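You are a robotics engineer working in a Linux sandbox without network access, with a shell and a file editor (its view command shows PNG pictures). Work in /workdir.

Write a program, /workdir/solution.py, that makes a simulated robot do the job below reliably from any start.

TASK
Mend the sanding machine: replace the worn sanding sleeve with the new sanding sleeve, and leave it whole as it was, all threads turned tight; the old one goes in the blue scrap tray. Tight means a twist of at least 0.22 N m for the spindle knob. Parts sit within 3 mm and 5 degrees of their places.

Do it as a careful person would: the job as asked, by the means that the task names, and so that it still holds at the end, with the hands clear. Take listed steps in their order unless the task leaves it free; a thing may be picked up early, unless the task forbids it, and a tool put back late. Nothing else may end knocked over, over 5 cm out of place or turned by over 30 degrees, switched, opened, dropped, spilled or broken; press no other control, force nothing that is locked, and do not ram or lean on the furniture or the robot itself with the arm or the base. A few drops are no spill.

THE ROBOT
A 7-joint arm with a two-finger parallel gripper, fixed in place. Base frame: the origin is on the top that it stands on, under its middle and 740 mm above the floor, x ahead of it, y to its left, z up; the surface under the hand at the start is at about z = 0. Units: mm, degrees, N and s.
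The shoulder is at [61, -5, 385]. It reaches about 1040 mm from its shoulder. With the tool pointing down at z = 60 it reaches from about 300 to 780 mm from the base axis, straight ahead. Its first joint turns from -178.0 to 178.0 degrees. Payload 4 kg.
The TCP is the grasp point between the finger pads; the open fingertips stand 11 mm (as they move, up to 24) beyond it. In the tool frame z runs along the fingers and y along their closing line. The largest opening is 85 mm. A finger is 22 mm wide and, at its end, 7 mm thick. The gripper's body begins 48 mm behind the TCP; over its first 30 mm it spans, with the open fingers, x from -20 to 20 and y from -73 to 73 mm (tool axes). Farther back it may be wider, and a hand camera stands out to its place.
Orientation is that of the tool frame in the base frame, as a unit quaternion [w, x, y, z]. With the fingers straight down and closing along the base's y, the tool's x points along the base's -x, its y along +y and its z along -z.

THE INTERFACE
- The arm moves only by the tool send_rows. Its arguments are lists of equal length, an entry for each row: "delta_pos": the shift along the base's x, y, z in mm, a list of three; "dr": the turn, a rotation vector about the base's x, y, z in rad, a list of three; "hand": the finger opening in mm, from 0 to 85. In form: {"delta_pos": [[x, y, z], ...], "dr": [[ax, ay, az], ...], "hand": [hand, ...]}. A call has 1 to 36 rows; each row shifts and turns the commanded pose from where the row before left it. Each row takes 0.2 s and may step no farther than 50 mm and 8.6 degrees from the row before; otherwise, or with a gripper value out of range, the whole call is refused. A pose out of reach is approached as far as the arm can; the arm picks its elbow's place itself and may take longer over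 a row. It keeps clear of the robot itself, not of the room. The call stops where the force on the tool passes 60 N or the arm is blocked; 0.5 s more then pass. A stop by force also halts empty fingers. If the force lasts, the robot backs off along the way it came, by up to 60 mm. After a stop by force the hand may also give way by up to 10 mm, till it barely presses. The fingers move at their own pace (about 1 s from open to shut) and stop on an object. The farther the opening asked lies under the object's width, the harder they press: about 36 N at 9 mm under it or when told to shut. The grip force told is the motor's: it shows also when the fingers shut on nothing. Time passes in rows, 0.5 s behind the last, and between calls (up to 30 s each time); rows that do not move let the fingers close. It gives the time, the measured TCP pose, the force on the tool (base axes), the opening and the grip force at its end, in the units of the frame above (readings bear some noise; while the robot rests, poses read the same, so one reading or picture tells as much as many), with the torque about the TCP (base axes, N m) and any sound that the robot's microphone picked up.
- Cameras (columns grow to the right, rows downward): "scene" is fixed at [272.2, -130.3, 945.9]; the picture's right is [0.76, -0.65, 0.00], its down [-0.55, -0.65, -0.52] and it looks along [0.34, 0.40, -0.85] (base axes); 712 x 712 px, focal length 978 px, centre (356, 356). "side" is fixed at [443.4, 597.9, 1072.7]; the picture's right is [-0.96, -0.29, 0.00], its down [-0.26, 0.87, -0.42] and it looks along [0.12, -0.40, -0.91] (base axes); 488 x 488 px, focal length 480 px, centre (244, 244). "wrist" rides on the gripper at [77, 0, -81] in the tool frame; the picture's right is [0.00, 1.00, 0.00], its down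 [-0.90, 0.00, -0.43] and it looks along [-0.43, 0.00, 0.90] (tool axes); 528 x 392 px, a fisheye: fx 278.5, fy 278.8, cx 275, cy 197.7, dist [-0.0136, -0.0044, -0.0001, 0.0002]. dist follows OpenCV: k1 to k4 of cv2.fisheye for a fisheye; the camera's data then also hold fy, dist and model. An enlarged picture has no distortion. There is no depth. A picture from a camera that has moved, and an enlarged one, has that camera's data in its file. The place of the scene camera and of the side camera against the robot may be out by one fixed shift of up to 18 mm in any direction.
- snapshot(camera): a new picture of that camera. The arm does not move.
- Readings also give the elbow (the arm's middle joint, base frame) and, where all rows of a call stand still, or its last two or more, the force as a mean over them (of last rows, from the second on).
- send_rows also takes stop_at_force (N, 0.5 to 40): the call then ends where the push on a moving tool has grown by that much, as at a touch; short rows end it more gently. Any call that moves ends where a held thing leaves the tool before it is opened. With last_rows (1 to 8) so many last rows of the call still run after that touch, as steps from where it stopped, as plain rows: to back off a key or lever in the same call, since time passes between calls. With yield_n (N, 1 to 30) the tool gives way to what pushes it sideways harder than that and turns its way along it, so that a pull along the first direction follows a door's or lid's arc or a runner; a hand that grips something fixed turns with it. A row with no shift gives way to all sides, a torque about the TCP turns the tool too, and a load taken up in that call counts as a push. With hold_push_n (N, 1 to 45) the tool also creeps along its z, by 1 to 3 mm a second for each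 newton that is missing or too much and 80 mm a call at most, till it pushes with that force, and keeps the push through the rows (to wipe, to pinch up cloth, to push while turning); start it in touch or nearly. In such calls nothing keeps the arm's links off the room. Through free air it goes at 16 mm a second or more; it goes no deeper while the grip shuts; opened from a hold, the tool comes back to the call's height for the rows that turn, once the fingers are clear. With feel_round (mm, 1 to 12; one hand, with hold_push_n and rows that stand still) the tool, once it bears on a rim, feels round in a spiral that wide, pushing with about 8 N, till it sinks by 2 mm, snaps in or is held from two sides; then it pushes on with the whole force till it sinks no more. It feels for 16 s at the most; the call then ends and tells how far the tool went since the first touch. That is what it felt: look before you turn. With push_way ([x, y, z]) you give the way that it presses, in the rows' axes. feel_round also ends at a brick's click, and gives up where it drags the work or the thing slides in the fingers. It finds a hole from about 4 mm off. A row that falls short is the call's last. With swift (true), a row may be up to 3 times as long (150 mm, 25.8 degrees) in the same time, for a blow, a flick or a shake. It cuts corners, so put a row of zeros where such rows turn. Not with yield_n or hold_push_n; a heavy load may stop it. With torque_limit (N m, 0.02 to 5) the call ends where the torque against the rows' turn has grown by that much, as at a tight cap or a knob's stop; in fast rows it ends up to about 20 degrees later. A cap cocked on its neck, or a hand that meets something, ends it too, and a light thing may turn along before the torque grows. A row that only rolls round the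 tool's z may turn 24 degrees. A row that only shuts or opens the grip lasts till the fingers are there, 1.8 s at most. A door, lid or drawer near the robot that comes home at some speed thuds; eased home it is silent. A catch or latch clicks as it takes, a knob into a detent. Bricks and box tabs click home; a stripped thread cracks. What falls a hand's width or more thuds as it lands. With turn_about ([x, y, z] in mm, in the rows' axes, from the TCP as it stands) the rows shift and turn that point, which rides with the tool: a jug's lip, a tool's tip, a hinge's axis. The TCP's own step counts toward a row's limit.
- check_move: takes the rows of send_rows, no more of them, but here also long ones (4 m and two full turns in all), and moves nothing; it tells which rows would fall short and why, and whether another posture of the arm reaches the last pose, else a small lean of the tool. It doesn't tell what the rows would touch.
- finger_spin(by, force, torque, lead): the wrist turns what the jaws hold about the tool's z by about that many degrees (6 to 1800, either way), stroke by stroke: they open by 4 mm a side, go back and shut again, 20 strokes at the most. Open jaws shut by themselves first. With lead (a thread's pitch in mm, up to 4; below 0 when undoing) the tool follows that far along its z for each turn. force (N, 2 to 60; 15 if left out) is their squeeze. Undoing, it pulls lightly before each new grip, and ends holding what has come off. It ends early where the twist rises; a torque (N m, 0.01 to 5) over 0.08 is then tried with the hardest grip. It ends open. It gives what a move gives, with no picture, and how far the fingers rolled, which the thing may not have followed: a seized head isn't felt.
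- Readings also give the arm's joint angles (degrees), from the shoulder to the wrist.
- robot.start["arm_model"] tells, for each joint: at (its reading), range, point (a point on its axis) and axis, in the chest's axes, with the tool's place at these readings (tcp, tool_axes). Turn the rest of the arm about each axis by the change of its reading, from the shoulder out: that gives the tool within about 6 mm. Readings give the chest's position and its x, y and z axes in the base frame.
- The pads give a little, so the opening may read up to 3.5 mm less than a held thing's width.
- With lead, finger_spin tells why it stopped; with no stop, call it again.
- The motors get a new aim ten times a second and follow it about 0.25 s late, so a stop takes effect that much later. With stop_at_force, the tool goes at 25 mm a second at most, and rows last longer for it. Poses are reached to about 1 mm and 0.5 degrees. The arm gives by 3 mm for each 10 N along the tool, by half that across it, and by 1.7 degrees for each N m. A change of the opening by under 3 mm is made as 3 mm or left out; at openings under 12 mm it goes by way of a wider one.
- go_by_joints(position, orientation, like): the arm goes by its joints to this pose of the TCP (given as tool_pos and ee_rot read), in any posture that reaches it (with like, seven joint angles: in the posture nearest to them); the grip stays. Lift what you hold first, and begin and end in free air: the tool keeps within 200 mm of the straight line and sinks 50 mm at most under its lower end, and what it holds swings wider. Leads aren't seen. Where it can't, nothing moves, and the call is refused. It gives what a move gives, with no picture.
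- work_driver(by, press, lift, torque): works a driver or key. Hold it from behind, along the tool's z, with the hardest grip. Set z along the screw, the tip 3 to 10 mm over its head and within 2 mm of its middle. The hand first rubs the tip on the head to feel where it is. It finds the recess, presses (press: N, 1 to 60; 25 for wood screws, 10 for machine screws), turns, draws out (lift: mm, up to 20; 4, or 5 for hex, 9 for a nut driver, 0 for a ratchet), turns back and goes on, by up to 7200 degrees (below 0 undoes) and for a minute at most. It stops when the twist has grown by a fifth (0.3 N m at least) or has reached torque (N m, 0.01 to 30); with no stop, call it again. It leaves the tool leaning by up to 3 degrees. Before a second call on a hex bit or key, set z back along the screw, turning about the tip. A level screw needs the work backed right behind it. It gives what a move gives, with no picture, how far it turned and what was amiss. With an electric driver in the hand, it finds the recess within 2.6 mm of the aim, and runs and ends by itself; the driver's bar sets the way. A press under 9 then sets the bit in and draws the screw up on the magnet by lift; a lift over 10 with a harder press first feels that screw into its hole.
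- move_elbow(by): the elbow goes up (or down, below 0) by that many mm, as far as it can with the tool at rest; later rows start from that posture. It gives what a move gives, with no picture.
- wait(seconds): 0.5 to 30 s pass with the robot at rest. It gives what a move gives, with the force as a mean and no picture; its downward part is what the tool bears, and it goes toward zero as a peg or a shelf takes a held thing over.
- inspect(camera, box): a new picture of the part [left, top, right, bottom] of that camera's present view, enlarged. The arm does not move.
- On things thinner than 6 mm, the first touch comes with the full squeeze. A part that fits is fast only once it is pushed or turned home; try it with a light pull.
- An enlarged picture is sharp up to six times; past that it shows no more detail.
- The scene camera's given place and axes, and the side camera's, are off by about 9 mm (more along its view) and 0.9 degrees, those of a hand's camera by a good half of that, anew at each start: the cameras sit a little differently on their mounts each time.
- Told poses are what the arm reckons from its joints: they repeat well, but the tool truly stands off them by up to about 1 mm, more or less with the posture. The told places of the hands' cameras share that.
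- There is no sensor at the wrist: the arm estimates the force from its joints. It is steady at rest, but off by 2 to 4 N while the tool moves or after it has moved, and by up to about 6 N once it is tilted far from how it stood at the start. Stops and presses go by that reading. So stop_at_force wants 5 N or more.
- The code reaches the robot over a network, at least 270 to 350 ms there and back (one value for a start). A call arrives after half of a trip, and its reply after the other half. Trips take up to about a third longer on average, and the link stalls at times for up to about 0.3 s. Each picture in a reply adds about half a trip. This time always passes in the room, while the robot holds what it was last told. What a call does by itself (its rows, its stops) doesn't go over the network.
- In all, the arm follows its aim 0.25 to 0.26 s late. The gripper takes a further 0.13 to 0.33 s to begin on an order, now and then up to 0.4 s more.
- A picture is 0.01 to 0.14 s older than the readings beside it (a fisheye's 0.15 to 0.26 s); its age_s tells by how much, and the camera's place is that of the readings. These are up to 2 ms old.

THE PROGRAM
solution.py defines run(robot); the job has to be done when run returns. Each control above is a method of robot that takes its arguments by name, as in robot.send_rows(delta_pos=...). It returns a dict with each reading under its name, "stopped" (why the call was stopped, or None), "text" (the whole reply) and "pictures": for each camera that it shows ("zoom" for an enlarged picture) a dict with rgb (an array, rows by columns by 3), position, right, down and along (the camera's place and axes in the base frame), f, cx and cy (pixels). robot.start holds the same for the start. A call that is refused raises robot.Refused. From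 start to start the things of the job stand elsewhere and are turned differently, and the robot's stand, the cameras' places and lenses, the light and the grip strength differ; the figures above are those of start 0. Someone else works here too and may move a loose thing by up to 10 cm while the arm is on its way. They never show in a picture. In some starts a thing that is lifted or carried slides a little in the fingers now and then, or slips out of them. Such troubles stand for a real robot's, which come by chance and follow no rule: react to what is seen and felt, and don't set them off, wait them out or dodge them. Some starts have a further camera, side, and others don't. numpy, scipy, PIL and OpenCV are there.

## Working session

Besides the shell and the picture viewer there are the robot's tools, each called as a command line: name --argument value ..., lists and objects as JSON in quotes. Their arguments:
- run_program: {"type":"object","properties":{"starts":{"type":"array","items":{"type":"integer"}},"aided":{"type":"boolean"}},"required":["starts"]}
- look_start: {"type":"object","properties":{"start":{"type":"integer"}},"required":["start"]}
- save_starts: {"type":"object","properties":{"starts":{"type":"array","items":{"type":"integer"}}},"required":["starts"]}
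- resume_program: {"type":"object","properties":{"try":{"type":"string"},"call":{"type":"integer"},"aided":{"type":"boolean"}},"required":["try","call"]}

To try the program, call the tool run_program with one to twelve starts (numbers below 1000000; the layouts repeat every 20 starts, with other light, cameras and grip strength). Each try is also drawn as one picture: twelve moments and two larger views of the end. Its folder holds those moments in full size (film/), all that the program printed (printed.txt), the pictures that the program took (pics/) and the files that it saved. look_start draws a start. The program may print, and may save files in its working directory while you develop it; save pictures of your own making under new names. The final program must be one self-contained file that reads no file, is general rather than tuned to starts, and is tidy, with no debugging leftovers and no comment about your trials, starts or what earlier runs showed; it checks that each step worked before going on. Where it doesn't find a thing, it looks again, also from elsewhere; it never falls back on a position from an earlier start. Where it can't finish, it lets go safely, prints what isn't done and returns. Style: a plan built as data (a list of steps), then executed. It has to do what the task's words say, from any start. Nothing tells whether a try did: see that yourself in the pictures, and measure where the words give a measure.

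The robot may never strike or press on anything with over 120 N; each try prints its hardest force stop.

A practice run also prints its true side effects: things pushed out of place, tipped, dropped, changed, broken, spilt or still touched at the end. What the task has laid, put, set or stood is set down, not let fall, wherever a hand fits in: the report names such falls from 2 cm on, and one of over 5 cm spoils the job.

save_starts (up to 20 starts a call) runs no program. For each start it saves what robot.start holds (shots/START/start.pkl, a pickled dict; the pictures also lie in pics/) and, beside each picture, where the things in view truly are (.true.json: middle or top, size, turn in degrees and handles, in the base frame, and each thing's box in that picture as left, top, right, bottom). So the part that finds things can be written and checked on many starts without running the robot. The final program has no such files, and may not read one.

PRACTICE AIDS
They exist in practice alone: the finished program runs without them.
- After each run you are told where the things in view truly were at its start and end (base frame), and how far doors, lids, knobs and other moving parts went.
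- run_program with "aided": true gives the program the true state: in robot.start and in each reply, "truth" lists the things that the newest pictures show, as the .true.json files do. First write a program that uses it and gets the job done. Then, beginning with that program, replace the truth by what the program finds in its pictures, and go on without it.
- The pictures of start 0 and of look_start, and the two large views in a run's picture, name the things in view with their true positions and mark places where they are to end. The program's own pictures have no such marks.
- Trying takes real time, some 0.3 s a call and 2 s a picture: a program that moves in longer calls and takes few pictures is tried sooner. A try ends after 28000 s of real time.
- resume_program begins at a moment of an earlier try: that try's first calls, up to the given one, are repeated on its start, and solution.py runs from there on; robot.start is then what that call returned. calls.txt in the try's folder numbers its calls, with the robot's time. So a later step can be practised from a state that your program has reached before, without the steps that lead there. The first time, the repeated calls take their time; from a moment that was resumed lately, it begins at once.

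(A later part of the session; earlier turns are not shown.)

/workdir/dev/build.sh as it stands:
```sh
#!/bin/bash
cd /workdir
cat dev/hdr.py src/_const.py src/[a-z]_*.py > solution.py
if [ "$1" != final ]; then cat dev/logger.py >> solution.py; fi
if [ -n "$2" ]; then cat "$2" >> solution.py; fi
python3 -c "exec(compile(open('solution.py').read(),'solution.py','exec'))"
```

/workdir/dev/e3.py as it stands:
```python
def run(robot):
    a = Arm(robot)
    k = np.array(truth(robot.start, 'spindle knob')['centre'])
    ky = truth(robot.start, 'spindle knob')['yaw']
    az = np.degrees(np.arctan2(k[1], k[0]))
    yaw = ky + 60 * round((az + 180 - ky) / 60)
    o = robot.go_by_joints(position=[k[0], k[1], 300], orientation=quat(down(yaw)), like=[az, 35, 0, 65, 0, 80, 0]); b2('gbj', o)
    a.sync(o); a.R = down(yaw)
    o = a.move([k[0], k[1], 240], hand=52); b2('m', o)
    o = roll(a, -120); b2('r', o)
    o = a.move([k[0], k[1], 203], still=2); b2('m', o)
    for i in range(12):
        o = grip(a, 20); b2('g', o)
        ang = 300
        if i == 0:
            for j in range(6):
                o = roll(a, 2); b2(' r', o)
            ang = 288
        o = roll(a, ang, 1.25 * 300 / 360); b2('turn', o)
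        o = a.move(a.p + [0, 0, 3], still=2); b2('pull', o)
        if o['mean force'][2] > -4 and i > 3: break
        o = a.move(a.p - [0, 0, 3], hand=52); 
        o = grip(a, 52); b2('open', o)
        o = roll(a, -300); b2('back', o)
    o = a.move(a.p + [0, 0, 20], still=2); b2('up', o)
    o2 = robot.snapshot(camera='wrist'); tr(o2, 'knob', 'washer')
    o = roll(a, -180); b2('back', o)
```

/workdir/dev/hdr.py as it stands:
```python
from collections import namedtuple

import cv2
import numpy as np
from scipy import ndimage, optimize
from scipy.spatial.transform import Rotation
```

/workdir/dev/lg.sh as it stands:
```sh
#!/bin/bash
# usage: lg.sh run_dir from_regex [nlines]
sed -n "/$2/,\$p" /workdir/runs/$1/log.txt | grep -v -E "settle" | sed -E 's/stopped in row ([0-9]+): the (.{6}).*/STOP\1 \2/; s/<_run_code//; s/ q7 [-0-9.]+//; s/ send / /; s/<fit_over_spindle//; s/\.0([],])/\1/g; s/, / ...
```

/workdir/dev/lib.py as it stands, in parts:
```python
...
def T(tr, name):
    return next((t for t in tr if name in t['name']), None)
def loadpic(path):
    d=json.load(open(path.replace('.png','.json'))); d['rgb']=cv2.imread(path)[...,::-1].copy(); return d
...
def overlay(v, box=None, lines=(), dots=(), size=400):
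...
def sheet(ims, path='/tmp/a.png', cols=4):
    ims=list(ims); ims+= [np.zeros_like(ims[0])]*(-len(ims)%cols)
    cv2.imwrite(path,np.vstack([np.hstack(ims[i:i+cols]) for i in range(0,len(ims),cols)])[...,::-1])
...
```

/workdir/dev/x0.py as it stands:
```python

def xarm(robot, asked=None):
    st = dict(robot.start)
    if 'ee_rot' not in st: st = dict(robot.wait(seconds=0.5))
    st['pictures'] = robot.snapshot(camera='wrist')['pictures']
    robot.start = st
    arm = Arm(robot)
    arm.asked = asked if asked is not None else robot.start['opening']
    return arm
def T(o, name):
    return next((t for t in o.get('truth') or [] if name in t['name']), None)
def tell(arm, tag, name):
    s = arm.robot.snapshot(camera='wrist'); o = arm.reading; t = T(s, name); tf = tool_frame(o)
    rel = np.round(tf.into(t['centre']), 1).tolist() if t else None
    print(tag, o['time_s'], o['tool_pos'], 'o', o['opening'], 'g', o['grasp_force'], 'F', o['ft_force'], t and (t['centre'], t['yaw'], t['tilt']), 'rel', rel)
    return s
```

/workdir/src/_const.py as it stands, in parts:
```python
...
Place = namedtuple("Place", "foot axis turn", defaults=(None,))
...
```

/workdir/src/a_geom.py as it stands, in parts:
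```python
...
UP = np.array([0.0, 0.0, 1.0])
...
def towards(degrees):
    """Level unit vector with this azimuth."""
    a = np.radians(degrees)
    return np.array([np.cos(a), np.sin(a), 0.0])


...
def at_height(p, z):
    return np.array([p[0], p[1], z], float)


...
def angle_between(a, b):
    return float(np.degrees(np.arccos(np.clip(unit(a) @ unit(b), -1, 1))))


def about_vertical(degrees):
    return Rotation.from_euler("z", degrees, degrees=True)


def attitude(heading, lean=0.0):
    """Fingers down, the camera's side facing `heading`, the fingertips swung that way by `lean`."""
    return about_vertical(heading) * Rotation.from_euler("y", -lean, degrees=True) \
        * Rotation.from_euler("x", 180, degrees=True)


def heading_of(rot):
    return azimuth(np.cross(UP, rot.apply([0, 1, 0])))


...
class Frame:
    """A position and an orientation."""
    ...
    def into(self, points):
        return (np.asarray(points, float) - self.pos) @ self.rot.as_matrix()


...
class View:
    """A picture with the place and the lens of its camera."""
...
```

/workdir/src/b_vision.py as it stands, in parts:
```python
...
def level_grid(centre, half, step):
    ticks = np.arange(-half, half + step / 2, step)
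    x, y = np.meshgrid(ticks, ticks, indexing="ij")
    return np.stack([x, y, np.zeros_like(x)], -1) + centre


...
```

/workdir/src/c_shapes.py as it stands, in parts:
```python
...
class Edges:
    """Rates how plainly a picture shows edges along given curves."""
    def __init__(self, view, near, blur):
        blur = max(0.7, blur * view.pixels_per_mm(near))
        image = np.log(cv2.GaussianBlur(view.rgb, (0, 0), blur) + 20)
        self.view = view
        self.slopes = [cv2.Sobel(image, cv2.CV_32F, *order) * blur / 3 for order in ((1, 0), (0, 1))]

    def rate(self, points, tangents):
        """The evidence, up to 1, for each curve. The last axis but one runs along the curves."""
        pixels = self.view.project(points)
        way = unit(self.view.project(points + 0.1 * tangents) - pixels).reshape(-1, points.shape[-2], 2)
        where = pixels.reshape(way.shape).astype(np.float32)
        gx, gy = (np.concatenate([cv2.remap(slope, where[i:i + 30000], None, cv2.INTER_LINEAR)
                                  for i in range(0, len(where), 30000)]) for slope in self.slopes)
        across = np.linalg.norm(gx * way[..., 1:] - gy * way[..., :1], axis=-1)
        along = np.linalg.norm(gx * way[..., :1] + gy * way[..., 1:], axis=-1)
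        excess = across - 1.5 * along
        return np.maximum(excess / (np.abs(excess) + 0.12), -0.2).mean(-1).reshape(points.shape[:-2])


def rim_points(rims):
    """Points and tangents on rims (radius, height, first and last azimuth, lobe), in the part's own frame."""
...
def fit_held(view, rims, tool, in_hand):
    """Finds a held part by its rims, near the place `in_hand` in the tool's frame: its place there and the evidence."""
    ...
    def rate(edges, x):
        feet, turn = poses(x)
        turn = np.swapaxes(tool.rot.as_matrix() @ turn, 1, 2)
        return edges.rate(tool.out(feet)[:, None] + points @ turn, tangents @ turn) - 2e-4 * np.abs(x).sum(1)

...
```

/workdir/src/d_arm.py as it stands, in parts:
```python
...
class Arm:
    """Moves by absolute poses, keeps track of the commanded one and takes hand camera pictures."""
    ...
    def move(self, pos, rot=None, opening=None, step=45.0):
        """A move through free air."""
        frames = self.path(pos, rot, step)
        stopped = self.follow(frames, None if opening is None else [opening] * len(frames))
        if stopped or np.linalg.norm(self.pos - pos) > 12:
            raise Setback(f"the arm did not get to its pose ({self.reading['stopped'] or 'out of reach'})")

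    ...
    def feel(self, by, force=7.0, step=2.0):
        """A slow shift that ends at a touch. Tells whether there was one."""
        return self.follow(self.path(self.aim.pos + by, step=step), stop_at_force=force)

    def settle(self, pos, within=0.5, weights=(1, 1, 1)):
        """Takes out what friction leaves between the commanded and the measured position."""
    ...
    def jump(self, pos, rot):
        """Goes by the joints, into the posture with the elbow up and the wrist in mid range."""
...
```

```bash
cd /workdir && dev/lg.sh 018_start49 "close_on<pick_up" 34 | grep -v -E "insp|rubber|line_up \["; echo;  dev/lg.sh 018_start52 "close_on<pick_up" 34 | grep -v -E "insp|rubber|line_up \["
```

```text
82 grip<close_on<pick_up<fit_new_sleeve t225.2 [495,232.3,65] sw-75 F[3.4,-0.5,1.8] M0.07 o42.0 g15.4
    = fit_held [[[-14.46,-1.41,72.43],[0.08,0.02,-1],None],0.51]
    = measure_hold True hand [[-0.14,-0.34,65.2],[-0,0,-1],None]
84 move<rise_to<travel<line_up t228.0 [494.9,231.6,277.6] sw-75 F[1.9,-1.7,-0.6] M-0.1 o42.0 g15.0
      T new sanding sleeve [495,231,251] yaw 52.0 tilt 0 rel [0.5,0.3,26.6]
85 move<travel<line_up t230.6 [630.8,162.3,276.7] sw-0 F[0.8,-1.2,0.5] M0.02 o42.0 g14.7
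      T new sanding sleeve [631,162,250] yaw 116.0 tilt 0 rel [0.3,0.4,26.7]
86 move<travel<line_up t231.6 [631.1,162.6,268.8] sw0 F[2.2,-1.6,0.2] M0.13 o42.0 g14.9
      T new sanding sleeve [631,163,242] yaw 117.0 tilt 0 rel [0.2,-0.3,26.8]
    = fit_held [[[-1.39,-0.83,68.61],[-0.03,0,-1],None],0.65]
    = measure_hold True hand [[12.93,0.24,61.38],[-0.12,-0.01,-0.99],None]
89 move<centre_at<fit_new_sleeve t234.8 [624.4,162,232.3] sw0 F[3.3,-0.4,0.6] M-0.01 o42.0 g15.1
      T new sanding sleeve [622,161,205] yaw 117.0 tilt 7 rel [0.6,0.3,27.4]
      T new sanding sleeve [621,161,205] yaw 117.0 tilt 7 rel [0.7,-0.1,27.2]
92 feel<lower_to<fit_new_sleeve t238.7 [624.2,161.9,230.7] sw0 F[2.5,-1.3,0.9] M-0.09 o42.0 g15.3 STOP4 force 
      T new sanding sleeve [621,161,204] yaw 117.0 tilt 6 rel [-0.2,-0.1,26.9]
93 feel<lower_to<fit_new_sleeve t240.2 [624.3,161.7,230.5] sw0 F[2.4,-0.2,0.8] M0.08 o42.0 g14.6 STOP4 force 
    = lower_to 82.06
94 move<fit_new_sleeve t241.9 [623.7,162.1,267.4] sw0 F[3,-1.3,-2.1] M-0.29 o42.0 g14.7
      T new sanding sleeve [621,161,241] yaw 117.0 tilt 7 rel [0.3,0.4,26.6]
95 move<travel<line_up t243.0 [623.8,161.9,267] sw0 F[3,-1.2,-2] M-0.31 o42.0 g15.3
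      T new sanding sleeve [621,161,240] yaw 117.0 tilt 7 rel [0.3,0.1,27.2]
    = fit_held [[[-1.65,0.36,68.62],[-0.04,-0,-1],None],0.69]
    = measure_hold True hand [[12.67,1.43,61.39],[-0.12,-0.02,-0.99],None]
      T new sanding sleeve [621,161,241] yaw 117.0 tilt 7 rel [0.2,0.1,26.2]

79 grip<close_on<pick_up<fit_new_sleeve t212.2 [430.7,258.1,65.1] sw99 F[-0.1,-3.1,0.2] M0.01 o42.8 g11.0
      T new sanding sleeve [431,258,38] yaw -30.0 tilt 0 rel [-0.2,0.2,27.1]
    = fit_held [[[-0.76,-0.13,65.95],[-0.02,0,-1],None],0.58]
    = measure_hold True hand [[-1.04,0.31,65.16],[-0,-0,-1],None]
81 move<rise_to<travel<line_up t215.0 [430.4,257.6,278] sw99 F[-0.3,-1.6,-0.5] M-0.03 o42.8 g11.1
      T new sanding sleeve [430,258,251] yaw -30.0 tilt 0 rel [0.6,-0,27]
82 move<travel<line_up t218.6 [559.8,162.9,277.7] sw-0 F[-0.6,-1.9,-2.3] M-0.01 o42.8 g11.5
      T new sanding sleeve [560,163,251] yaw -144.0 tilt 0 rel [0.3,-0.1,26.7]
83 move<travel<line_up t219.6 [560.2,163,269.9] sw-0 F[-0.8,-1.9,-0.9] M0.03 o42.8 g11.2
      T new sanding sleeve [560,163,243] yaw -144.0 tilt 0 rel [-0.2,-0.1,26.9]
    = fit_held [[[-1.46,-0.51,66.9],[-0.02,0,-1],None],0.71]
    = measure_hold True hand [[-1.74,-0.07,66.12],[-0,-0,-1],None]
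86 move<centre_at<fit_new_sleeve t222.5 [560.1,163.7,236.9] sw-0 F[-0.5,-1,-1.4] M-0.07 o42.8 g11.2
      T new sanding sleeve [560,164,210] yaw -144.0 tilt 0 rel [0,-0.3,26.9]
      T new sanding sleeve [561,163,210] yaw -144.0 tilt 0 rel [0.6,0.3,27.3]
      T new sanding sleeve [561,162,210] yaw -144.0 tilt 0 rel [0,0,27.1]
      T new sanding sleeve [560,164,210] yaw -144.0 tilt 0 rel [-0.1,-0.5,27]
91 feel<lower_to<fit_new_sleeve t232.3 [560.3,162.7,149] sw-0 F[-3.2,-2.4,7.8] M0.05 o42.8 g11.7
      T new sanding sleeve [559,163,124] yaw -144.0 tilt 0 rel [-1.2,-0.6,25]
    = lower_to -3.12
92 move<fit_new_sleeve t235.8 [560.6,162.9,270.3] sw-0 F[-0.6,-1.9,-1.9] M-0.26 o42.8 g10.7
      T new sanding sleeve [560,163,245] yaw -148.0 tilt 0 rel [-0.5,-0.3,25.3]
93 move<travel<line_up t236.8 [560.5,163,269.8] sw-0 F[-0.7,-1.8,-2] M-0.23 o42.8 g11.1
    = fit_held [[[-3.08,-0.16,66.22],[-0.02,-0,-1],None],0.68]
    = measure_hold True hand [[-3.36,0.28,65.44],[-0.01,-0.01,-1],None]
96 move<centre_at<fit_new_sleeve t239.5 [561.9,164.4,234.7] sw-0 F[-0.6,-1.6,-1.1] M0.05 o42.8 g10.8
```

```bash
cd /workdir
cat >> dev/lib.py <<'E'
def loadfits(pat):
    out=[]
    for f in sorted(glob.glob(f'/workdir/runs/{pat}/fits.pkl')):
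        for d in pickle.load(open(f,'rb')):
            F=lambda a: Frame(a[0],Rotation.from_rotvec(a[1]))
            v=View.__new__(View); v.rgb=d['rgb'].astype(np.float32); v.frame=v.told=F(d['frame']); v.focal=d['focal']; v.middle=d['middle']; v.fisheye=False
            d['v']=v; d['tool']=F(d['tool']); d['run']=f.split('/')[-2]
            h=max(r[1] for r in d['rims']); d['part']='sleeve' if h>60 else 'knob' if h>15 else 'washer'
            d['t']=T(d['truth'],{'sleeve':'new sanding','knob':'knob','washer':'washer'}[d['part']]); d['guess']=Place(*d['guess'][:2])
            out.append(d)
    return out
E
cat > dev/t4.py <<'E'
exec(open('/workdir/dev/lib.py').read())
D=[d for d in loadfits('01[58]_*') if d['grounded']]
ims=[]
def arcpts(foot,az,r,h,a,b,lobe=0):
    p,t=rim_points([(r,h,a,b,lobe)]); R=about_vertical(az).as_matrix().T
    return foot+p@R,t@R
for part,anchor,floor,maps in (('sleeve',((22,0,-60,60,0),(22,76,105,255,0)),0,[((18,24),(72,79),-70,70,0),((18,24),(72,79),105,255,0),((18,24),(-3,4),-60,60,0)]),
   ('washer',((12.3,12,-180,180,0),(7.5,12,-180,180,0)),84,[((5,15),(7,14),-180,180,0),((19,25),(-2,6),-50,50,0)]),
   ('knob',((5.75,21.6,-180,180,0),),84,[((3,8),(19,24),-180,180,0),((16,21),(17,24),130,230,1.7),((16,21),(4,14),-35,35,1.7)])):
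    acc=[0]*len(maps); n=0
    for d in D:
        if d['part']!=part or (part=='sleeve' and d['run'].startswith('015') and d['run'][-2:]!='41'): continue
        v=d['v']; c=at_height(d['t']['centre'],floor); az=heading_of(d['tool'].rot); E=Edges(v,c,0.12)
        p,t=rim_points(anchor); R=about_vertical(az).as_matrix().T
        g=level_grid(c,3,0.1).reshape(-1,3); foot=g[E.rate(g[:,None]+p@R,np.broadcast_to(t@R,(len(g),)+t.shape)).argmax()]
        n+=1
        for k,(rr,hh,a,b,lobe) in enumerate(maps):
            rs=np.arange(rr[0],rr[1],0.1); hs=np.arange(hh[0],hh[1],0.1)
            P=[arcpts(foot,az,r,0,a,b,lobe) for r in rs]; pts=np.array([q[0] for q in P]); tn=np.array([q[1] for q in P])
            pts=pts[None]+hs[:,None,None,None]*UP
            acc[k]=acc[k]+E.rate(pts,np.broadcast_to(tn,pts.shape))
    for k,(rr,hh,a,b,lobe) in enumerate(maps):
        m=acc[k]/n; pk=np.argwhere((m==ndimage.maximum_filter(m,7))&(m>0.25)); pk=pk[np.argsort(-m[tuple(pk.T)])][:6]
        print(part,n,(a,b),[(round(rr[0]+0.1*j,1),round(hh[0]+0.1*i,1),round(float(m[i,j]),2)) for i,j in pk])
E
python3 dev/t4.py 2>&1 | sed 's/np.float64//g'
```

```text
sleeve 11 (-70, 70) [((19.4), (76.1), 0.55)]
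sleeve 11 (105, 255) [((20.4), (76.2), 0.59), ((21.9), (75.9), 0.59), ((21.3), (76.4), 0.57), ((18.9), (78.2), 0.56), ((18.0), (78.8), 0.55), ((22.6), (74.6), 0.51)]
sleeve 11 (-60, 60) [((21.5), (-0.2), 0.54)]
washer 9 (-180, 180) [((7.6), (12.0), 0.86), ((6.8), (11.1), 0.75), ((12.3), (12.0), 0.65), ((13.0), (11.0), 0.42), ((5.0), (7.4), 0.38), ((9.6), (7.7), 0.25)]
washer 9 (-50, 50) [((22.2), (3.1), 0.75), ((21.5), (4.3), 0.62), ((21.2), (3.6), 0.62), ((22.4), (1.2), 0.48), ((21.6), (-1.1), 0.42)]
knob 9 (-180, 180) [((4.1), (21.4), 0.88), ((5.8), (21.6), 0.81), ((5.1), (22.7), 0.68), ((4.8), (20.4), 0.61), ((5.3), (20.6), 0.58)]
knob 9 (130, 230) [((17.8), (22.1), 0.49), ((19.3), (20.9), 0.49), ((16.8), (23.4), 0.43)]
knob 9 (-35, 35) [((17.9), (10.0), 0.4), ((18.2), (10.6), 0.39), ((17.4), (8.8), 0.38), ((19.6), (13.2), 0.31)]
```

```bash
cd /workdir && cat > dev/t5.py <<'E'
exec(open('/workdir/dev/lib.py').read())
D=[d for d in loadfits('018_*') if d['grounded'] and d['part']=='sleeve']
ims=[overlay(d['v'],size=330) for d in D]
ims.append(overlay(View(loadpic('/workdir/runs/018_start51/pics/005_wrist.png')),size=330))
sheet(ims,'/tmp/a.png',6); print([d['run'][-2:] for d in D])
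E
python3 dev/t5.py
```

```text
['47', '49', '50', '52', '53', '54', '55', '57', '58', '59']
```

View /tmp/a.png

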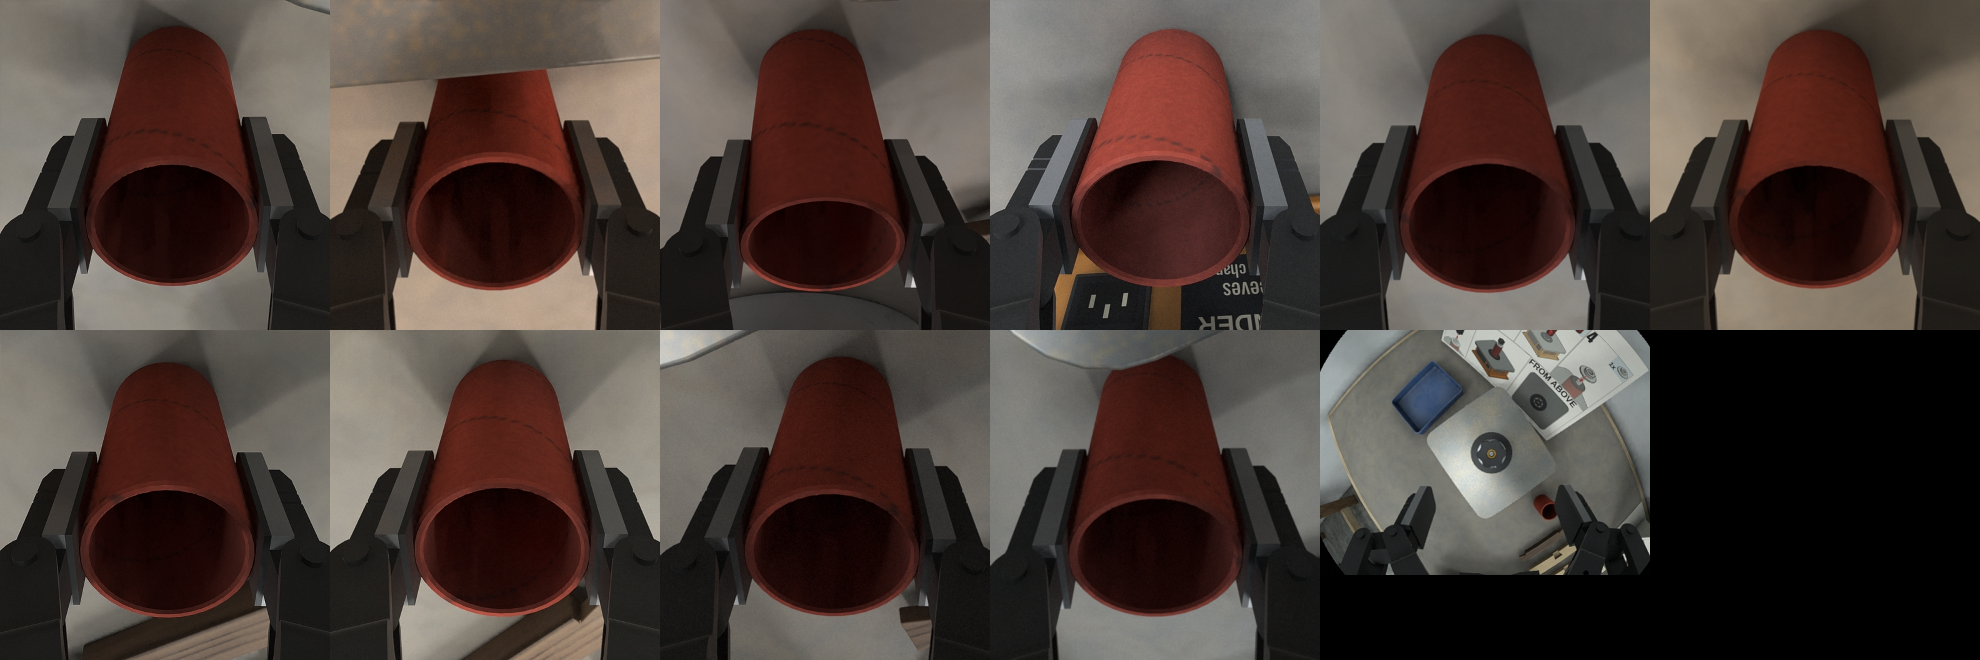

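```bash
cd /workdir && cat > dev/t4.py <<'E'
exec(open('/workdir/dev/lib.py').read())
ALL=[d for d in loadfits('01[58]_*') if not (d['part']=='sleeve' and d['run'].startswith('015') and d['run'][-2:]!='41')]
R0={'sleeve':[[20,76,-70,70,0],[20,76,105,255,0],[22,75.5,105,255,0],[22,0.3,-60,60,0]],
'washer':[[12.3,12,-180,180,0],[7.6,12,-180,180,0],[22,3,-50,50,0],[21.2,3.6,-50,50,0]],
'knob':[[5.8,21.6,-180,180,0],[4.1,21.4,-180,180,0],[19.3,20.9,130,230,1.7],[17.9,10,-35,35,1.7]]}
for part,floor in (('sleeve',0),('washer',84),('knob',84)):
    D=[d for d in ALL if d['part']==part and d['grounded']]; rims=R0[part]
    for d in D: d['E']=Edges(d['v'],at_height(d['t']['centre'],floor),0.12); d['R']=about_vertical(heading_of(d['tool'].rot)).as_matrix().T
    for it in range(3):
        p,t=rim_points(rims)
        for d in D:
            g=level_grid(at_height(d['t']['centre'],floor),2.5,0.08).reshape(-1,3); d['foot']=g[d['E'].rate(g[:,None]+p@d['R'],np.broadcast_to(t@d['R'],(len(g),)+t.shape)).argmax()]
        sc=[]
        for rim in rims:
            free=[0,1,4] if rim[4] else [0,1] if rim[2]==-180 else [0]
            def f(x):
                q=np.array(rim,float); q[free]=x; p,t=rim_points([q])
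                return -np.mean([d['E'].rate((d['foot']+p@d['R'])[None],(t@d['R'])[None])[0] for d in D])
            x0=np.array(rim,float)[free]; r=optimize.minimize(f,x0,method='Nelder-Mead',options={'initial_simplex':np.vstack([x0,x0+0.25*np.eye(len(free))])})
            for i,k in enumerate(free): rim[k]=round(float(r.x[i]),2)
            sc.append(round(-r.fun,2))
    print(part,rims,sc)
    rows=[]
    for d in ALL:
        if d['part']!=part: continue
        h={'sleeve':38,'washer':6,'knob':11}[part]
        pl,ev=fit_held(d['v'],rims,d['tool'],d['guess']); mid=pl.foot+h*pl.axis
        e=mid-d['tool'].into(d['t']['centre']); tl=angle_between(d['tool'].rot.apply(pl.axis),UP)
        rows.append([*e,tl-d['t']['tilt'],ev,d['grounded']])
        if np.abs(e).max()>2 or abs(tl-d['t']['tilt'])>2: print('  ',d['run'],d['n'],d['grounded'],e,round(tl,1),d['t']['tilt'],round(ev,2))
    rows=np.array(rows); print('  n',len(rows),'median',np.median(rows,0),'mad',1.48*np.median(np.abs(rows-np.median(rows,0)),0),'min ev',rows[:,4].min())
E
python3 dev/t4.py 2>&1 | sed 's/np.float64//g'
```

```text
sleeve [[19.75, 76, -70, 70, 0], [19.84, 76, 105, 255, 0], [21.68, 75.5, 105, 255, 0], [22.01, 0.3, -60, 60, 0]] [(0.65), (0.66), (0.71), (0.61)]
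   015_start41 100 False [-1.74  0.26  2.03] 1.0 0 0.7
   018_start47 94 False [-2.52 -0.14  2.19] 1.4 1 0.71
   018_start49 83 True [-4.72 -0.13  3.77] 1.5 0 0.57
   018_start49 87 False [-2.29  0.56  2.34] 0.4 0 0.67
   018_start49 96 False [-2.08 -0.2   2.04] 5.9 7 0.72
   018_start49 108 False [-1.9  -0.35  2.34] 4.7 5 0.71
   018_start49 116 False [-2.38 -0.11  2.15] 4.8 5 0.7
   018_start49 125 False [-2.38 -0.45  2.11] 5.7 6 0.72
   018_start49 136 False [-1.97  0.02  2.84] 4.6 5 0.72
   018_start49 145 False [-2.21  0.41  2.27] 4.2 5 0.73
   018_start50 80 True [-1.56  0.8   2.56] 1.1 0 0.71
   018_start50 84 False [-1.94  0.72  2.8 ] 0.8 0 0.73
   018_start52 94 False [-2.07  0.08  1.8 ] 0.3 0 0.68
   018_start52 151 False [-2.23  0.1   1.68] 1.4 2 0.61
   018_start53 85 True [-2.23  1.69  2.4 ] 0.7 0 0.7
   018_start53 89 False [-2.19  0.68  2.67] 0.7 0 0.65
   018_start53 101 False [-2.    0.52  0.47] 7.6 8 0.68
   018_start53 113 False [-1.82  0.94  2.96] 1.1 2 0.61
   018_start54 91 False [-1.99  0.68  2.81] 1.0 0 0.68
   018_start54 102 False [-1.72  0.57  2.1 ] 0.4 0 0.68
   018_start57 79 True [-2.42 -1.6   1.58] 0.5 0 0.69
   018_start57 83 False [-2.   -0.28  2.37] 0.5 0 0.68
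   018_start58 92 True [-0.95 -0.26  2.08] 0.6 0 0.69
   018_start58 96 False [-2.07  0.23  1.59] 0.3 0 0.67
   018_start59 81 True [-4.8  -0.26  1.1 ] 2.1 0 0.65
   018_start59 95 False [ 2.6  -0.23 17.5 ] 19.6 3 0.22
   018_start59 96 False [-1.83  0.37 21.3 ] 15.2 3 0.21
  n 42 median [-1.83  0.12  2.    0.29  0.68  0.  ] mad [0.53 0.48 0.66 0.71 0.06 0.  ] min ev 0.21438125490803112
washer [[12.27, 12.01, -180, 180, 0], [7.57, 12.11, -180, 180, 0], [22.1, 3, -50, 50, 0], [21.14, 3.6, -50, 50, 0]] [(0.64), (0.86), (0.76), (0.64)]
   015_start41 122 False [ 0.69 -0.08 -0.31] 2.2 0 0.72
   018_start55 106 False [-1.42  0.58  0.55] 2.4 0 0.76
   018_start57 100 True [-0.02 -0.27 -0.74] 2.3 0 0.74
   018_start57 104 False [-0.3  -1.12 -0.44] 2.2 0 0.74
   018_start58 128 False [ 1.    0.17 -1.39] 2.5 0 0.64
  n 20 median [-0.36  0.09 -0.02  0.93  0.75  0.  ] mad [0.37 0.57 0.38 0.77 0.01 0.  ] min ev 0.643437884651632
knob [[5.88, 21.6, -180, 180, 0], [4.1, 21.52, -180, 180, 0], [18.46, 21.68, 130, 230, 1.93], [17.82, 9.83, -35, 35, 1.69]] [(0.84), (0.91), (0.57), (0.54)]
  n 18 median [-0.01 -0.09  0.01  0.39  0.78  0.5 ] mad [0.59 0.45 0.37 0.58 0.07 0.74] min ev 0.728810166120042
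```

```bash
cd /workdir && python3 - <<'E'
s=open('dev/t4.py').read()
s=s.replace("for part,floor in (('sleeve',0),('washer',84),('knob',84)):","for part,floor in (('sleeve',0),):")
s=s.replace("free=[0,1,4] if rim[4] else [0,1] if rim[2]==-180 else [0]","free=[0,1]")
s=s.replace("range(3)","range(6)").replace("np.abs(e).max()>2","np.abs(e).max()>1.5")
s=s.replace("        sc=[]\n","        sc=[]; print('offset',np.mean([(d['foot']-at_height(d['t']['centre'],floor))@d['R'].T for d in D],0))\n")
s=s.replace("[[20,76,-70,70,0],[20,76,105,255,0],[22,75.5,105,255,0],[22,0.3,-60,60,0]]","[[19.5,76,-75,75,0],[19.5,76,100,260,0],[21.4,75.8,100,260,0],[21.5,0,-65,65,0]]")
open('dev/t4b.py','w').write(s)
E
python3 dev/t4b.py 2>&1 | sed 's/np.float64//g'; python3 - <<'E'
import pickle
d=pickle.load(open('/workdir/runs/018_start47/fits.pkl','rb'))[0]
for t in d['truth']:
    if 'sleeve' in t['name'] or 'drum' in t['name'] or 'leaflet' in t['name']: print(t)
E
```

```text
offset [-0.34 -0.1   0.  ]
offset [-0.52 -0.1   0.  ]
offset [-0.49 -0.1   0.  ]
offset [-0.49 -0.1   0.  ]
offset [-0.49 -0.1   0.  ]
offset [-0.49 -0.1   0.  ]
sleeve [[18.95, 75.14, -75, 75, 0], [19.47, 76.48, 100, 260, 0], [20.7, 76.52, 100, 260, 0], [21.56, -0.7, -65, 65, 0]] [(0.76), (0.65), (0.77), (0.63)]
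   018_start49 96 False [-1.69 -0.18  1.84] 6.0 7 0.77
   018_start49 108 False [-1.8  -0.41  2.46] 4.9 5 0.77
   018_start49 116 False [-2.13 -0.05  2.18] 4.9 5 0.76
   018_start49 136 False [-1.61  0.02  2.5 ] 4.9 5 0.77
   018_start49 145 False [-2.08  0.24  2.09] 4.6 5 0.78
   018_start52 84 False [-1.08  0.1   1.63] 0.5 0 0.76
   018_start52 94 False [-1.79  0.14  1.82] 0.4 0 0.74
   018_start52 102 False [-2.17  0.78  3.31] 0.3 1 0.53
   018_start52 110 False [-1.69 -0.34  1.45] 4.4 5 0.66
   018_start52 151 False [-1.81  0.29  1.69] 1.3 2 0.66
   018_start53 101 False [-2.48  0.5   2.14] 7.6 8 0.67
   018_start53 113 False [-1.04  0.75  2.33] 1.4 2 0.62
   018_start54 87 True [-0.61  0.64  2.31] 0.7 0 0.7
   018_start54 91 False [-1.8   0.58  2.81] 0.7 0 0.75
   018_start54 102 False [-1.75  0.23  2.48] 0.3 0 0.74
   018_start57 83 False [-1.55 -0.42  2.17] 0.3 0 0.73
   018_start58 96 False [-1.78  0.19  1.62] 0.4 0 0.73
   018_start59 81 True [-3.23  0.96  0.96] 1.7 0 0.62
   018_start59 95 False [-0.49 -0.66 20.35] 17.3 3 0.21
   018_start59 96 False [ 3.28  0.14 16.73] 19.3 3 0.21
  n 42 median [-1.06  0.17  0.93  0.18  0.76  0.  ] mad [0.79 0.49 1.46 0.45 0.07 0.  ] min ev 0.20619625326533086
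{'name': 'rubber drum', 'centre': [488.0, 91.0, 125.0], 'size': [37.0, 37.0, 78.0], 'yaw': -135.0, 'tilt': 0, 'foot_top_z': [86.0, 164.0]}
{'name': 'new sanding sleeve', 'centre': [306.0, 141.0, 38.0], 'size': [44.0, 44.0, 76.0], 'yaw': 150.0, 'tilt': 0, 'foot_top_z': [0.0, 76.0]}
{'name': 'worn sanding sleeve', 'centre': [632.0, 285.0, 42.0], 'size': [44.0, 44.0, 76.0], 'yaw': -122.0, 'tilt': 0, 'foot_top_z': [4.0, 80.0]}
```

```bash
cd /workdir && python3 - <<'E'
s=open('src/c_shapes.py').read()
old=s[s.index("        image = np.log(cv2.GaussianBlur(view.rgb, (0, 0), blur) + 20)"):s.index("    def rate(self, points")]
new='''        image, level = (cv2.GaussianBlur(view.rgb, (0, 0), k * blur) for k in (1, 5))
        self.view = view
        self.slopes = [cv2.Sobel(image, cv2.CV_32F, *order) * blur / (3 * level + 60) for order in ((1, 0), (0, 1))]

'''
s=s.replace(old,new)
open('src/c_shapes.py','w').write(s)
s=open('dev/t4b.py').read()
s=s.replace("if d['part']==part and d['grounded']]","if d['part']==part and d['t']['tilt']==0 and d['run'][-2:]+str(d['n']) not in ('4983','5981') and np.abs(d['tool'].into(d['t']['centre'])-d['guess'].foot-38*d['guess'].axis).max()<9]")
s=s.replace("at_height(d['t']['centre'],floor)","(np.array(d['t']['centre'])-38*UP)").replace("range(6)","range(3)").replace("np.abs(e).max()>1.5","np.abs(e).max()>1.8")
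open('dev/t4b.py','w').write(s)
E
python3 dev/t4b.py 2>&1 | sed 's/np.float64//g'
```

```text
offset [-0.28 -0.23  0.  ]
offset [-0.51 -0.12  0.  ]
offset [-0.52 -0.15  0.  ]
sleeve [[18.91, 74.94, -75, 75, 0], [19.37, 76.53, 100, 260, 0], [20.74, 76.43, 100, 260, 0], [21.48, -0.89, -65, 65, 0]] [(0.77), (0.67), (0.73), (0.7)]
   018_start49 108 False [-1.71 -0.47  2.36] 4.8 5 0.75
   018_start49 116 False [-2.1  -0.05  2.11] 4.8 5 0.75
   018_start49 136 False [-1.56  0.02  2.41] 4.8 5 0.76
   018_start49 145 False [-2.02  0.26  1.99] 4.6 5 0.76
   018_start52 102 False [-1.29  0.44  1.98] 0.6 1 0.67
   018_start52 151 False [-1.92  0.29  1.7 ] 1.3 2 0.66
   018_start54 91 False [-1.76  0.57  2.7 ] 0.7 0 0.74
   018_start59 81 True [-3.06  1.19  0.84] 2.0 0 0.61
   018_start59 95 False [-0.25 -0.79 20.07] 17.3 3 0.21
   018_start59 96 False [ 3.4  -0.69 16.42] 20.3 3 0.21
  n 42 median [-0.84  0.2   0.27  0.12  0.77  0.  ] mad [0.78 0.48 0.86 0.42 0.07 0.  ] min ev 0.20693260281290196
```

```bash
cd /workdir && dev/lg.sh 018_start53 "close_on<pick_up" 40 | grep -v -E "insp|line_up \[" | cut -c1-140; for s in 47 50 54 55 57 58; do echo $s $(grep -E "lower_to -?[0-9]|snug" runs/018_start$s/log.txt | awk '{print $2=="snug_knob"?"snug":"",$3}'); done; dev/lg.sh 018_start57 "STOP.*torque\|torque grew" 16 | grep -v " T "
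```

```text
84 grip<close_on<pick_up<fit_new_sleeve t224.1 [396.6,118.3,65.2] sw3 F[1.7,-1.6,2.4] M0.01 o42.4 g22.8
    = fit_held [[[-2.15,0.43,68.17],[-0.02,0,-1],None],0.72]
    = measure_hold True hand [[-1.13,0.3,65.52],[0,0,-1],None]
86 move<rise_to<travel<line_up t226.8 [396.5,118.8,278.1] sw3 F[-1.2,-1.6,-1.4] M-0.12 o42.4 g21.6
      T new sanding sleeve [397,119,251] yaw -23.0 tilt 0 rel [0.5,0,27.1]
87 move<travel<line_up t228.8 [630.1,164.1,276.6] sw-0 F[0.4,-1.3,-2.2] M0.06 o42.4 g22.4
      T new sanding sleeve [631,164,250] yaw -29.0 tilt 0 rel [1,0.3,26.6]
88 move<travel<line_up t229.9 [630.5,163.9,270.2] sw-0 F[-0.8,-0.1,0.4] M0.06 o42.4 g21.9
      T new sanding sleeve [631,164,243] yaw -29.0 tilt 0 rel [0.5,-0,27.2]
    = fit_held [[[-2.31,0.65,69.22],[-0.02,0.01,-1],None],0.66]
    = measure_hold True hand [[-1.29,0.53,66.56],[0,0.01,-1],None]
91 move<centre_at<fit_new_sleeve t233.1 [629.6,164.1,237.1] sw-0 F[0.2,0.1,-2.7] M0.04 o42.4 g22.2
      T new sanding sleeve [630,164,210] yaw -29.0 tilt 0 rel [0.4,0.1,27.1]
      T new sanding sleeve [631,163,210] yaw -29.0 tilt 0 rel [0.8,0.2,27.4]
      T new sanding sleeve [632,164,210] yaw -29.0 tilt 0 rel [1,-0.1,27.2]
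96 feel<lower_to<fit_new_sleeve t239.7 [634.4,164.6,224.4] sw-0 F[0.6,-0.8,-2.4] M-0.07 o42.4 g21.7 STOP8 force 
      T new sanding sleeve [634,165,198] yaw -29.0 tilt 8 rel [-0.6,-0.6,26.4]
97 feel<lower_to<fit_new_sleeve t241.6 [634.7,164.5,217.8] sw-0 F[1.3,0,-2.8] M-0.02 o42.8 g23.0 STOP6 force 
      T new sanding sleeve [634,164,192] yaw -29.0 tilt 9 rel [-1.1,0.2,25.8]
98 feel<lower_to<fit_new_sleeve t243.2 [635.2,164.8,217.8] sw-0 F[0.4,-1.2,-1.9] M-0.06 o42.4 g22.7 STOP4 force 
      T rubber drum [629,163,125] yaw -135.0 tilt 1
      T new sanding sleeve [635,165,192] yaw -29.0 tilt 10 rel [-0.5,-0.3,25.8]
    = lower_to 65.23
99 move<fit_new_sleeve t245.3 [633.4,164.8,271.6] sw-0 F[-0.9,-0.3,-3.1] M-0.06 o42.4 g21.7
      T rubber drum [629,163,179] yaw -136.0 tilt 1
      T new sanding sleeve [633,165,245] yaw -29.0 tilt 8 rel [-0.7,-0.4,26.6]
100 move<travel<line_up t246.3 [633.7,164.7,271.6] sw-0 F[0,-0.6,-3.1] M-0.06 o42.4 g21.6
      T new sanding sleeve [634,165,245] yaw -29.0 tilt 8 rel [0.1,-0.4,26.6]
    = fit_held [[[-9.28,0.44,67.2],[0.13,0.01,-0.99],None],0.66]
    = measure_hold True hand [[-8.26,0.31,64.55],[0.15,0.01,-0.99],None]
      T new sanding sleeve [634,165,246] yaw -29.0 tilt 8 rel [0.1,-0.4,25.6]
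103 move<centre_at<fit_new_sleeve t249.1 [630.8,163.1,236] sw-1 F[-1.2,-0.9,-2.7] M-0.14 o42.0 g21.6
      T rubber drum [630,162,143] yaw -135.0 tilt 1
47 0.08 -0.0 -0.1 -1.78 0.71 0.77 snug_knob<tighten_knob snug_knob<tighten_knob grip<snug_knob<tighten_knob snug 0.59
50 -0.13 0.0 -0.0 -1.6 -0.61 -0.33 snug_knob<tighten_knob snug_knob<tighten_knob snug_knob<tighten_knob snug_knob<tighten_knob snug_knob<tighten_knob grip<snug_knob<tighten_knob snug 0.91
54 1.78 -0.1 0.6 -3.04 -1.98 -0.88 -1.68 snug_knob<tighten_knob snug_knob<tighten_knob snug_knob<tighten_knob snug_knob<tighten_knob snug_knob<tighten_knob snug_knob<tighten_knob grip<snug_knob<tighten_knob snug 0.62
55 -0.01 0.1 0.1 -0.13 2.21 -0.35 snug_knob<tighten_knob snug_knob<tighten_knob snug_knob<tighten_knob snug_knob<tighten_knob snug_knob<tighten_knob snug_knob<tighten_knob snug_knob<tighten_knob grip<snug_knob<tighten_knob snug 0.04 snug_knob<tighten_knob snug_knob<tighten_knob snug_knob<tighten_knob snug_knob<tighten_knob snug_knob<tighten_knob grip<snug_knob<tighten_knob snug 0.54
57 0.49 0.1 -0.0 -0.85 0.13 0.44 snug_knob<tighten_knob snug_knob<tighten_knob snug_knob<tighten_knob snug_knob<tighten_knob snug_knob<tighten_knob snug_knob<tighten_knob snug_knob<tighten_knob grip<snug_knob<tighten_knob snug 0.01 snug_knob<tighten_knob snug_knob<tighten_knob snug_knob<tighten_knob snug_knob<tighten_knob snug_knob<tighten_knob snug_knob<tighten_knob snug_knob<tighten_knob grip<snug_knob<tighten_knob snug 0.01 snug_knob<tighten_knob snug_knob<tighten_knob snug_knob<tighten_knob snug_knob<tighten_knob snug_knob<tighten_knob snug_knob<tighten_knob snug_knob<tighten_knob grip<snug_knob<tighten_knob snug 0.03 snug_knob<tighten_knob grip<snug_knob<tighten_knob snug 0.4
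58 -3.01 -0.1 1.0 -2.06 7.05 1.76 0.09 snug_knob<tighten_knob snug_knob<tighten_knob snug_knob<tighten_knob grip<snug_knob<tighten_knob snug 0.71
144 tighten_knob t324.6 [558.5,162.4,207.7] sw6 F[-2.3,-1.3,1.1] M0.0 o35.6 g37.0 STOP7 torque
145 snug_knob<tighten_knob t325.6 [558.5,162.4,207.7] sw2 F[-3.8,-1.2,0] M-0.07 o35.6 g37.0
146 snug_knob<tighten_knob t326.6 [558.5,162.4,207.6] sw-2 F[-2.9,-1.2,-0.7] M-0.01 o35.6 g36.8
147 snug_knob<tighten_knob t327.6 [558.5,162.4,207.6] sw-6 F[-1,-0.6,0.2] M0.05 o35.6 g37.3
148 snug_knob<tighten_knob t328.6 [558.5,162.4,207.6] sw-10 F[-0.6,-1.8,-0.8] M0.0 o35.6 g36.5
149 snug_knob<tighten_knob t329.6 [558.5,162.4,207.6] sw-14 F[-0.8,-1.8,0.4] M-0.01 o35.6 g37.7
150 snug_knob<tighten_knob t330.6 [558.5,162.4,207.5] sw-18 F[-1.2,-2.1,0.8] M0.0 o35.6 g36.9
151 snug_knob<tighten_knob t331.6 [558.5,162.4,207.5] sw-22 F[-0.9,-0.9,1.5] M0.08 o35.6 g36.9
152 grip<snug_knob<tighten_knob t333.0 [558.5,162.4,207.5] sw-22 F[-1,-1.1,1.4] M0.07 o54.3 g0.0
    = snug_knob 0.01
153 regrip<tighten_knob t337.1 [558.7,162.6,207.6] sw98 F[0,-0.9,0.7] M-0.11 o35.6 g36.7
154 tighten_knob t341.4 [558.5,162.6,206.5] sw-40 F[-2.9,-2.2,0.3] M0.07 o35.6 g37.3 STOP7 torque
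155 snug_knob<tighten_knob t342.4 [558.5,162.6,206.5] sw-44 F[-2.2,-2.2,0.9] M0.1 o35.6 g36.4
156 snug_knob<tighten_knob t343.4 [558.5,162.6,206.4] sw-48 F[-1.5,-3,0.9] M0.13 o35.6 g36.9
157 snug_knob<tighten_knob t344.5 [558.5,162.6,206.4] sw-52 F[-1.8,-1,0.7] M0.05 o35.6 g37.2
```

```bash
cd /workdir && cat dev/x0.py > /tmp/x.py; cat >> /tmp/x.py <<'E'
def run(robot):
    arm = Arm(robot)
    f = open('log.txt', 'w')
    rng = np.random.default_rng(1)
    for r, az in ((500, 10), (680, 20), (600, -60)):
        P = r*towards(az); R = np.array([towards(az), towards(az+90), UP])
        arm.jump(P + 420*UP, attitude(az))
        for gain in (0, 0.5, 1.0, 'settle'):
          for rep in range(2):
            arm.move(P + 400*UP + 80*towards(az + rng.uniform(0, 360)), attitude(az + rng.uniform(-90, 90)))
            arm.move(P + 400*UP, attitude(az)); arm.move(P + 390*UP)
            T = P + np.append(rng.uniform(-1, 1, 2), 0)
            out = [R @ (arm.pos - P - 390*UP)]
            arm.move(T + 382*UP, step=4); out.append(R @ (arm.pos - T - 382*UP))
            if gain == 'settle':
                arm.settle(T + 382*UP, 0.45, (1, 1, 0)); out.append(R @ (arm.pos - T - 382*UP))
            for k in range(4):
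                e = (T - arm.pos)*[1, 1, 0]
                arm.feel(-5*UP + e*(0 if gain == 'settle' else gain), 12, 2.5); out.append(R @ (arm.pos - T - (377-5*k)*UP))
            print(r, gain, ' | '.join('%.1f %.1f' % tuple(o[:2]) for o in out), file=f, flush=True)
E
dev/build.sh final /tmp/x.py
```

```text
(no output)
```

run_program --starts '[53,47]' --aided true

```text
start 53: the program crashed; ended at 128 s after 80 calls; force stops 0; side effects: none; picture: runs/019_start53/film.png
truly, at the start (base frame, mm): new sanding sleeve middle [397.0, 120.0, 38.0], turned -23.0 degrees; clamping washer middle [629.0, 163.0, 170.0], turned -135.0 degrees; spindle knob middle [629.0, 163.0, 187.0], turned -135.0 degrees; worn sanding sleeve middle [629.0, 163.0, 124.0], turned -135.0 degrees; bobbin scrap top [679.0, 411.0, 4.0], turned -140.0 degrees
truly, at the end (base frame, mm): new sanding sleeve middle [397.0, 120.0, 38.0], turned -23.0 degrees; clamping washer middle [629.0, 163.0, 170.0], turned -135.0 degrees; spindle knob middle [629.0, 163.0, 187.0], turned -135.0 degrees; worn sanding sleeve middle [629.0, 163.0, 124.0], turned -135.0 degrees; bobbin scrap top [679.0, 411.0, 4.0], turned -140.0 degrees; blue scrap tray middle [679.0, 411.0, 18.0], turned -140.0 degrees; sanding machine leaflet middle [949.0, 157.0, 133.0], turned -136.0 degrees
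Traceback (most recent call last):
  File "solution.py", line 1271, in run
    arm.move(P + 400*UP + 80*towards(az + rng.uniform(0, 360)), attitude(az + rng.uniform(-90, 90)))
    ~~~~~~~~^^^^^^^^^^^^^^^^^^^^^^^^^^^^^^^^^^^^^^^^^^^^^^^^^^^^^^^^^^^^^^^^^^^^^^^^^^^^^^^^^^^^^^^^
  File "solution.py", line 686, in move
    raise Setback(f"the arm did not get to its pose ({self.reading['stopped'] or 'out of reach'})")
<run_path>.Setback: the arm did not get to its pose (out of reach)

start 47: the program crashed; ended at 126 s after 79 calls; force stops 0; side effects: none; picture: runs/019_start47/film.png
truly, at the start (base frame, mm): new sanding sleeve middle [306.0, 141.0, 38.0], turned 150.0 degrees; clamping washer middle [488.0, 92.0, 170.0], turned -135.0 degrees; spindle knob middle [488.0, 92.0, 187.0], turned -135.0 degrees; worn sanding sleeve middle [488.0, 92.0, 124.0], turned -135.0 degrees; bobbin scrap top [632.0, 283.0, 4.0], turned -131.0 degrees
truly, at the end (base frame, mm): new sanding sleeve middle [306.0, 141.0, 38.0], turned 150.0 degrees; clamping washer middle [488.0, 92.0, 170.0], turned -135.0 degrees; spindle knob middle [488.0, 92.0, 187.0], turned -135.0 degrees; worn sanding sleeve middle [488.0, 92.0, 124.0], turned -135.0 degrees; bobbin scrap top [632.0, 283.0, 4.0], turned -131.0 degrees; sanding machine leaflet middle [795.0, 112.0, 133.0], turned -134.0 degrees; blue scrap tray middle [632.0, 283.0, 18.0], turned -131.0 degrees
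Traceback (most recent call last):
  File "solution.py", line 1271, in run
    arm.move(P + 400*UP + 80*towards(az + rng.uniform(0, 360)), attitude(az + rng.uniform(-90, 90)))
    ~~~~~~~~^^^^^^^^^^^^^^^^^^^^^^^^^^^^^^^^^^^^^^^^^^^^^^^^^^^^^^^^^^^^^^^^^^^^^^^^^^^^^^^^^^^^^^^^
  File "solution.py", line 686, in move
    raise Setback(f"the arm did not get to its pose ({self.reading['stopped'] or 'out of reach'})")
<run_path>.Setback: the arm did not get to its pose (out of reach)
```

```bash
cd /workdir && cat runs/019_start53/log.txt; echo; cat runs/019_start47/log.txt; sed -i 's/400\*UP/330*UP/g; s/390\*UP/320*UP/g; s/382\*UP/312*UP/g; s/(377-5/(307-5/; s/420\*UP/350*UP/; s/((500, 10), (680, 20), (600, -60))/((650, 14), (560, -30))/; s/80\*towards(az + rng.uniform(0, 360))/70*towards(az + rng.uniform(90, 270))/' /tmp/x.py; dev/build.sh final /tmp/x.py
```

```text
500 0 -0.2 0.2 | 0.3 0.4 | 0.2 0.3 | -0.1 -0.1 | 0.0 -0.0 | 0.2 0.3
500 0 -0.1 -0.4 | -0.4 0.0 | 0.3 0.2 | 0.2 0.0 | -0.2 0.1 | 0.2 0.2
500 0.5 -0.4 0.1 | -0.5 0.2 | -0.0 -0.2 | 0.4 -0.3 | -0.7 -0.5 | 0.3 -0.3
500 0.5 -0.9 -0.9 | -1.2 -1.0 | 0.3 0.3 | -0.1 0.1 | -0.4 -0.2 | 0.1 -0.0
500 1.0 0.1 -1.3 | -0.3 -1.3 | 0.1 0.4 | -0.2 0.1 | -0.2 -0.8 | 0.2 0.2
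500 1.0 -0.1 -0.3 | -0.4 -1.1 | 0.6 0.3 | -0.7 -0.2 | 0.5 -0.2 | -0.4 -0.2
500 settle -0.5 -1.2 | -0.2 -0.8 | 0.0 -0.6 | 0.5 -0.1 | 0.4 -0.5 | -0.0 -0.3 | 0.5 -0.3
500 settle -0.0 -0.8 | 0.2 -1.5 | -0.2 0.1 | 0.0 -0.3 | 0.4 -0.1 | 0.0 -0.2 | 0.1 -0.1
680 0 0.0 -0.2 | 0.3 0.3 | 0.4 0.3 | 0.3 0.6 | -0.1 0.0 | -0.3 0.2

500 0 -0.2 0.2 | 0.7 -0.7 | -0.1 0.5 | 0.2 -0.2 | -0.1 -0.2 | 0.2 -0.3
500 0 0.4 -0.1 | -0.2 0.4 | -0.2 0.3 | 0.2 0.2 | -0.1 0.2 | 0.2 0.1
500 0.5 -0.5 -0.2 | -0.8 -0.4 | -0.6 -0.2 | 0.4 0.5 | 0.1 0.2 | 0.5 0.2
500 0.5 -0.2 0.3 | -0.6 0.5 | -0.6 0.3 | 0.0 0.1 | -0.0 -0.1 | 0.2 -0.1
500 1.0 -0.4 -0.1 | -0.2 0.3 | -0.6 -0.8 | -0.0 0.5 | -0.4 0.5 | 1.0 -0.5
500 1.0 -0.4 -0.2 | -0.2 0.0 | -0.4 -0.2 | 0.1 -0.2 | 0.1 0.8 | 0.0 -0.6
500 settle -0.3 0.3 | -0.5 0.4 | -0.2 -0.2 | 0.2 -0.2 | -0.3 -0.4 | 0.2 -0.5 | 0.0 -0.4
500 settle -0.4 0.8 | 0.2 0.3 | 0.2 0.3 | 0.3 0.3 | 0.3 0.3 | 0.3 0.2 | 0.5 0.5
680 0 -0.3 0.9 | -0.4 -0.2 | -0.4 -0.3 | -0.3 -0.3 | -0.3 -0.2 | -0.2 0.7
```

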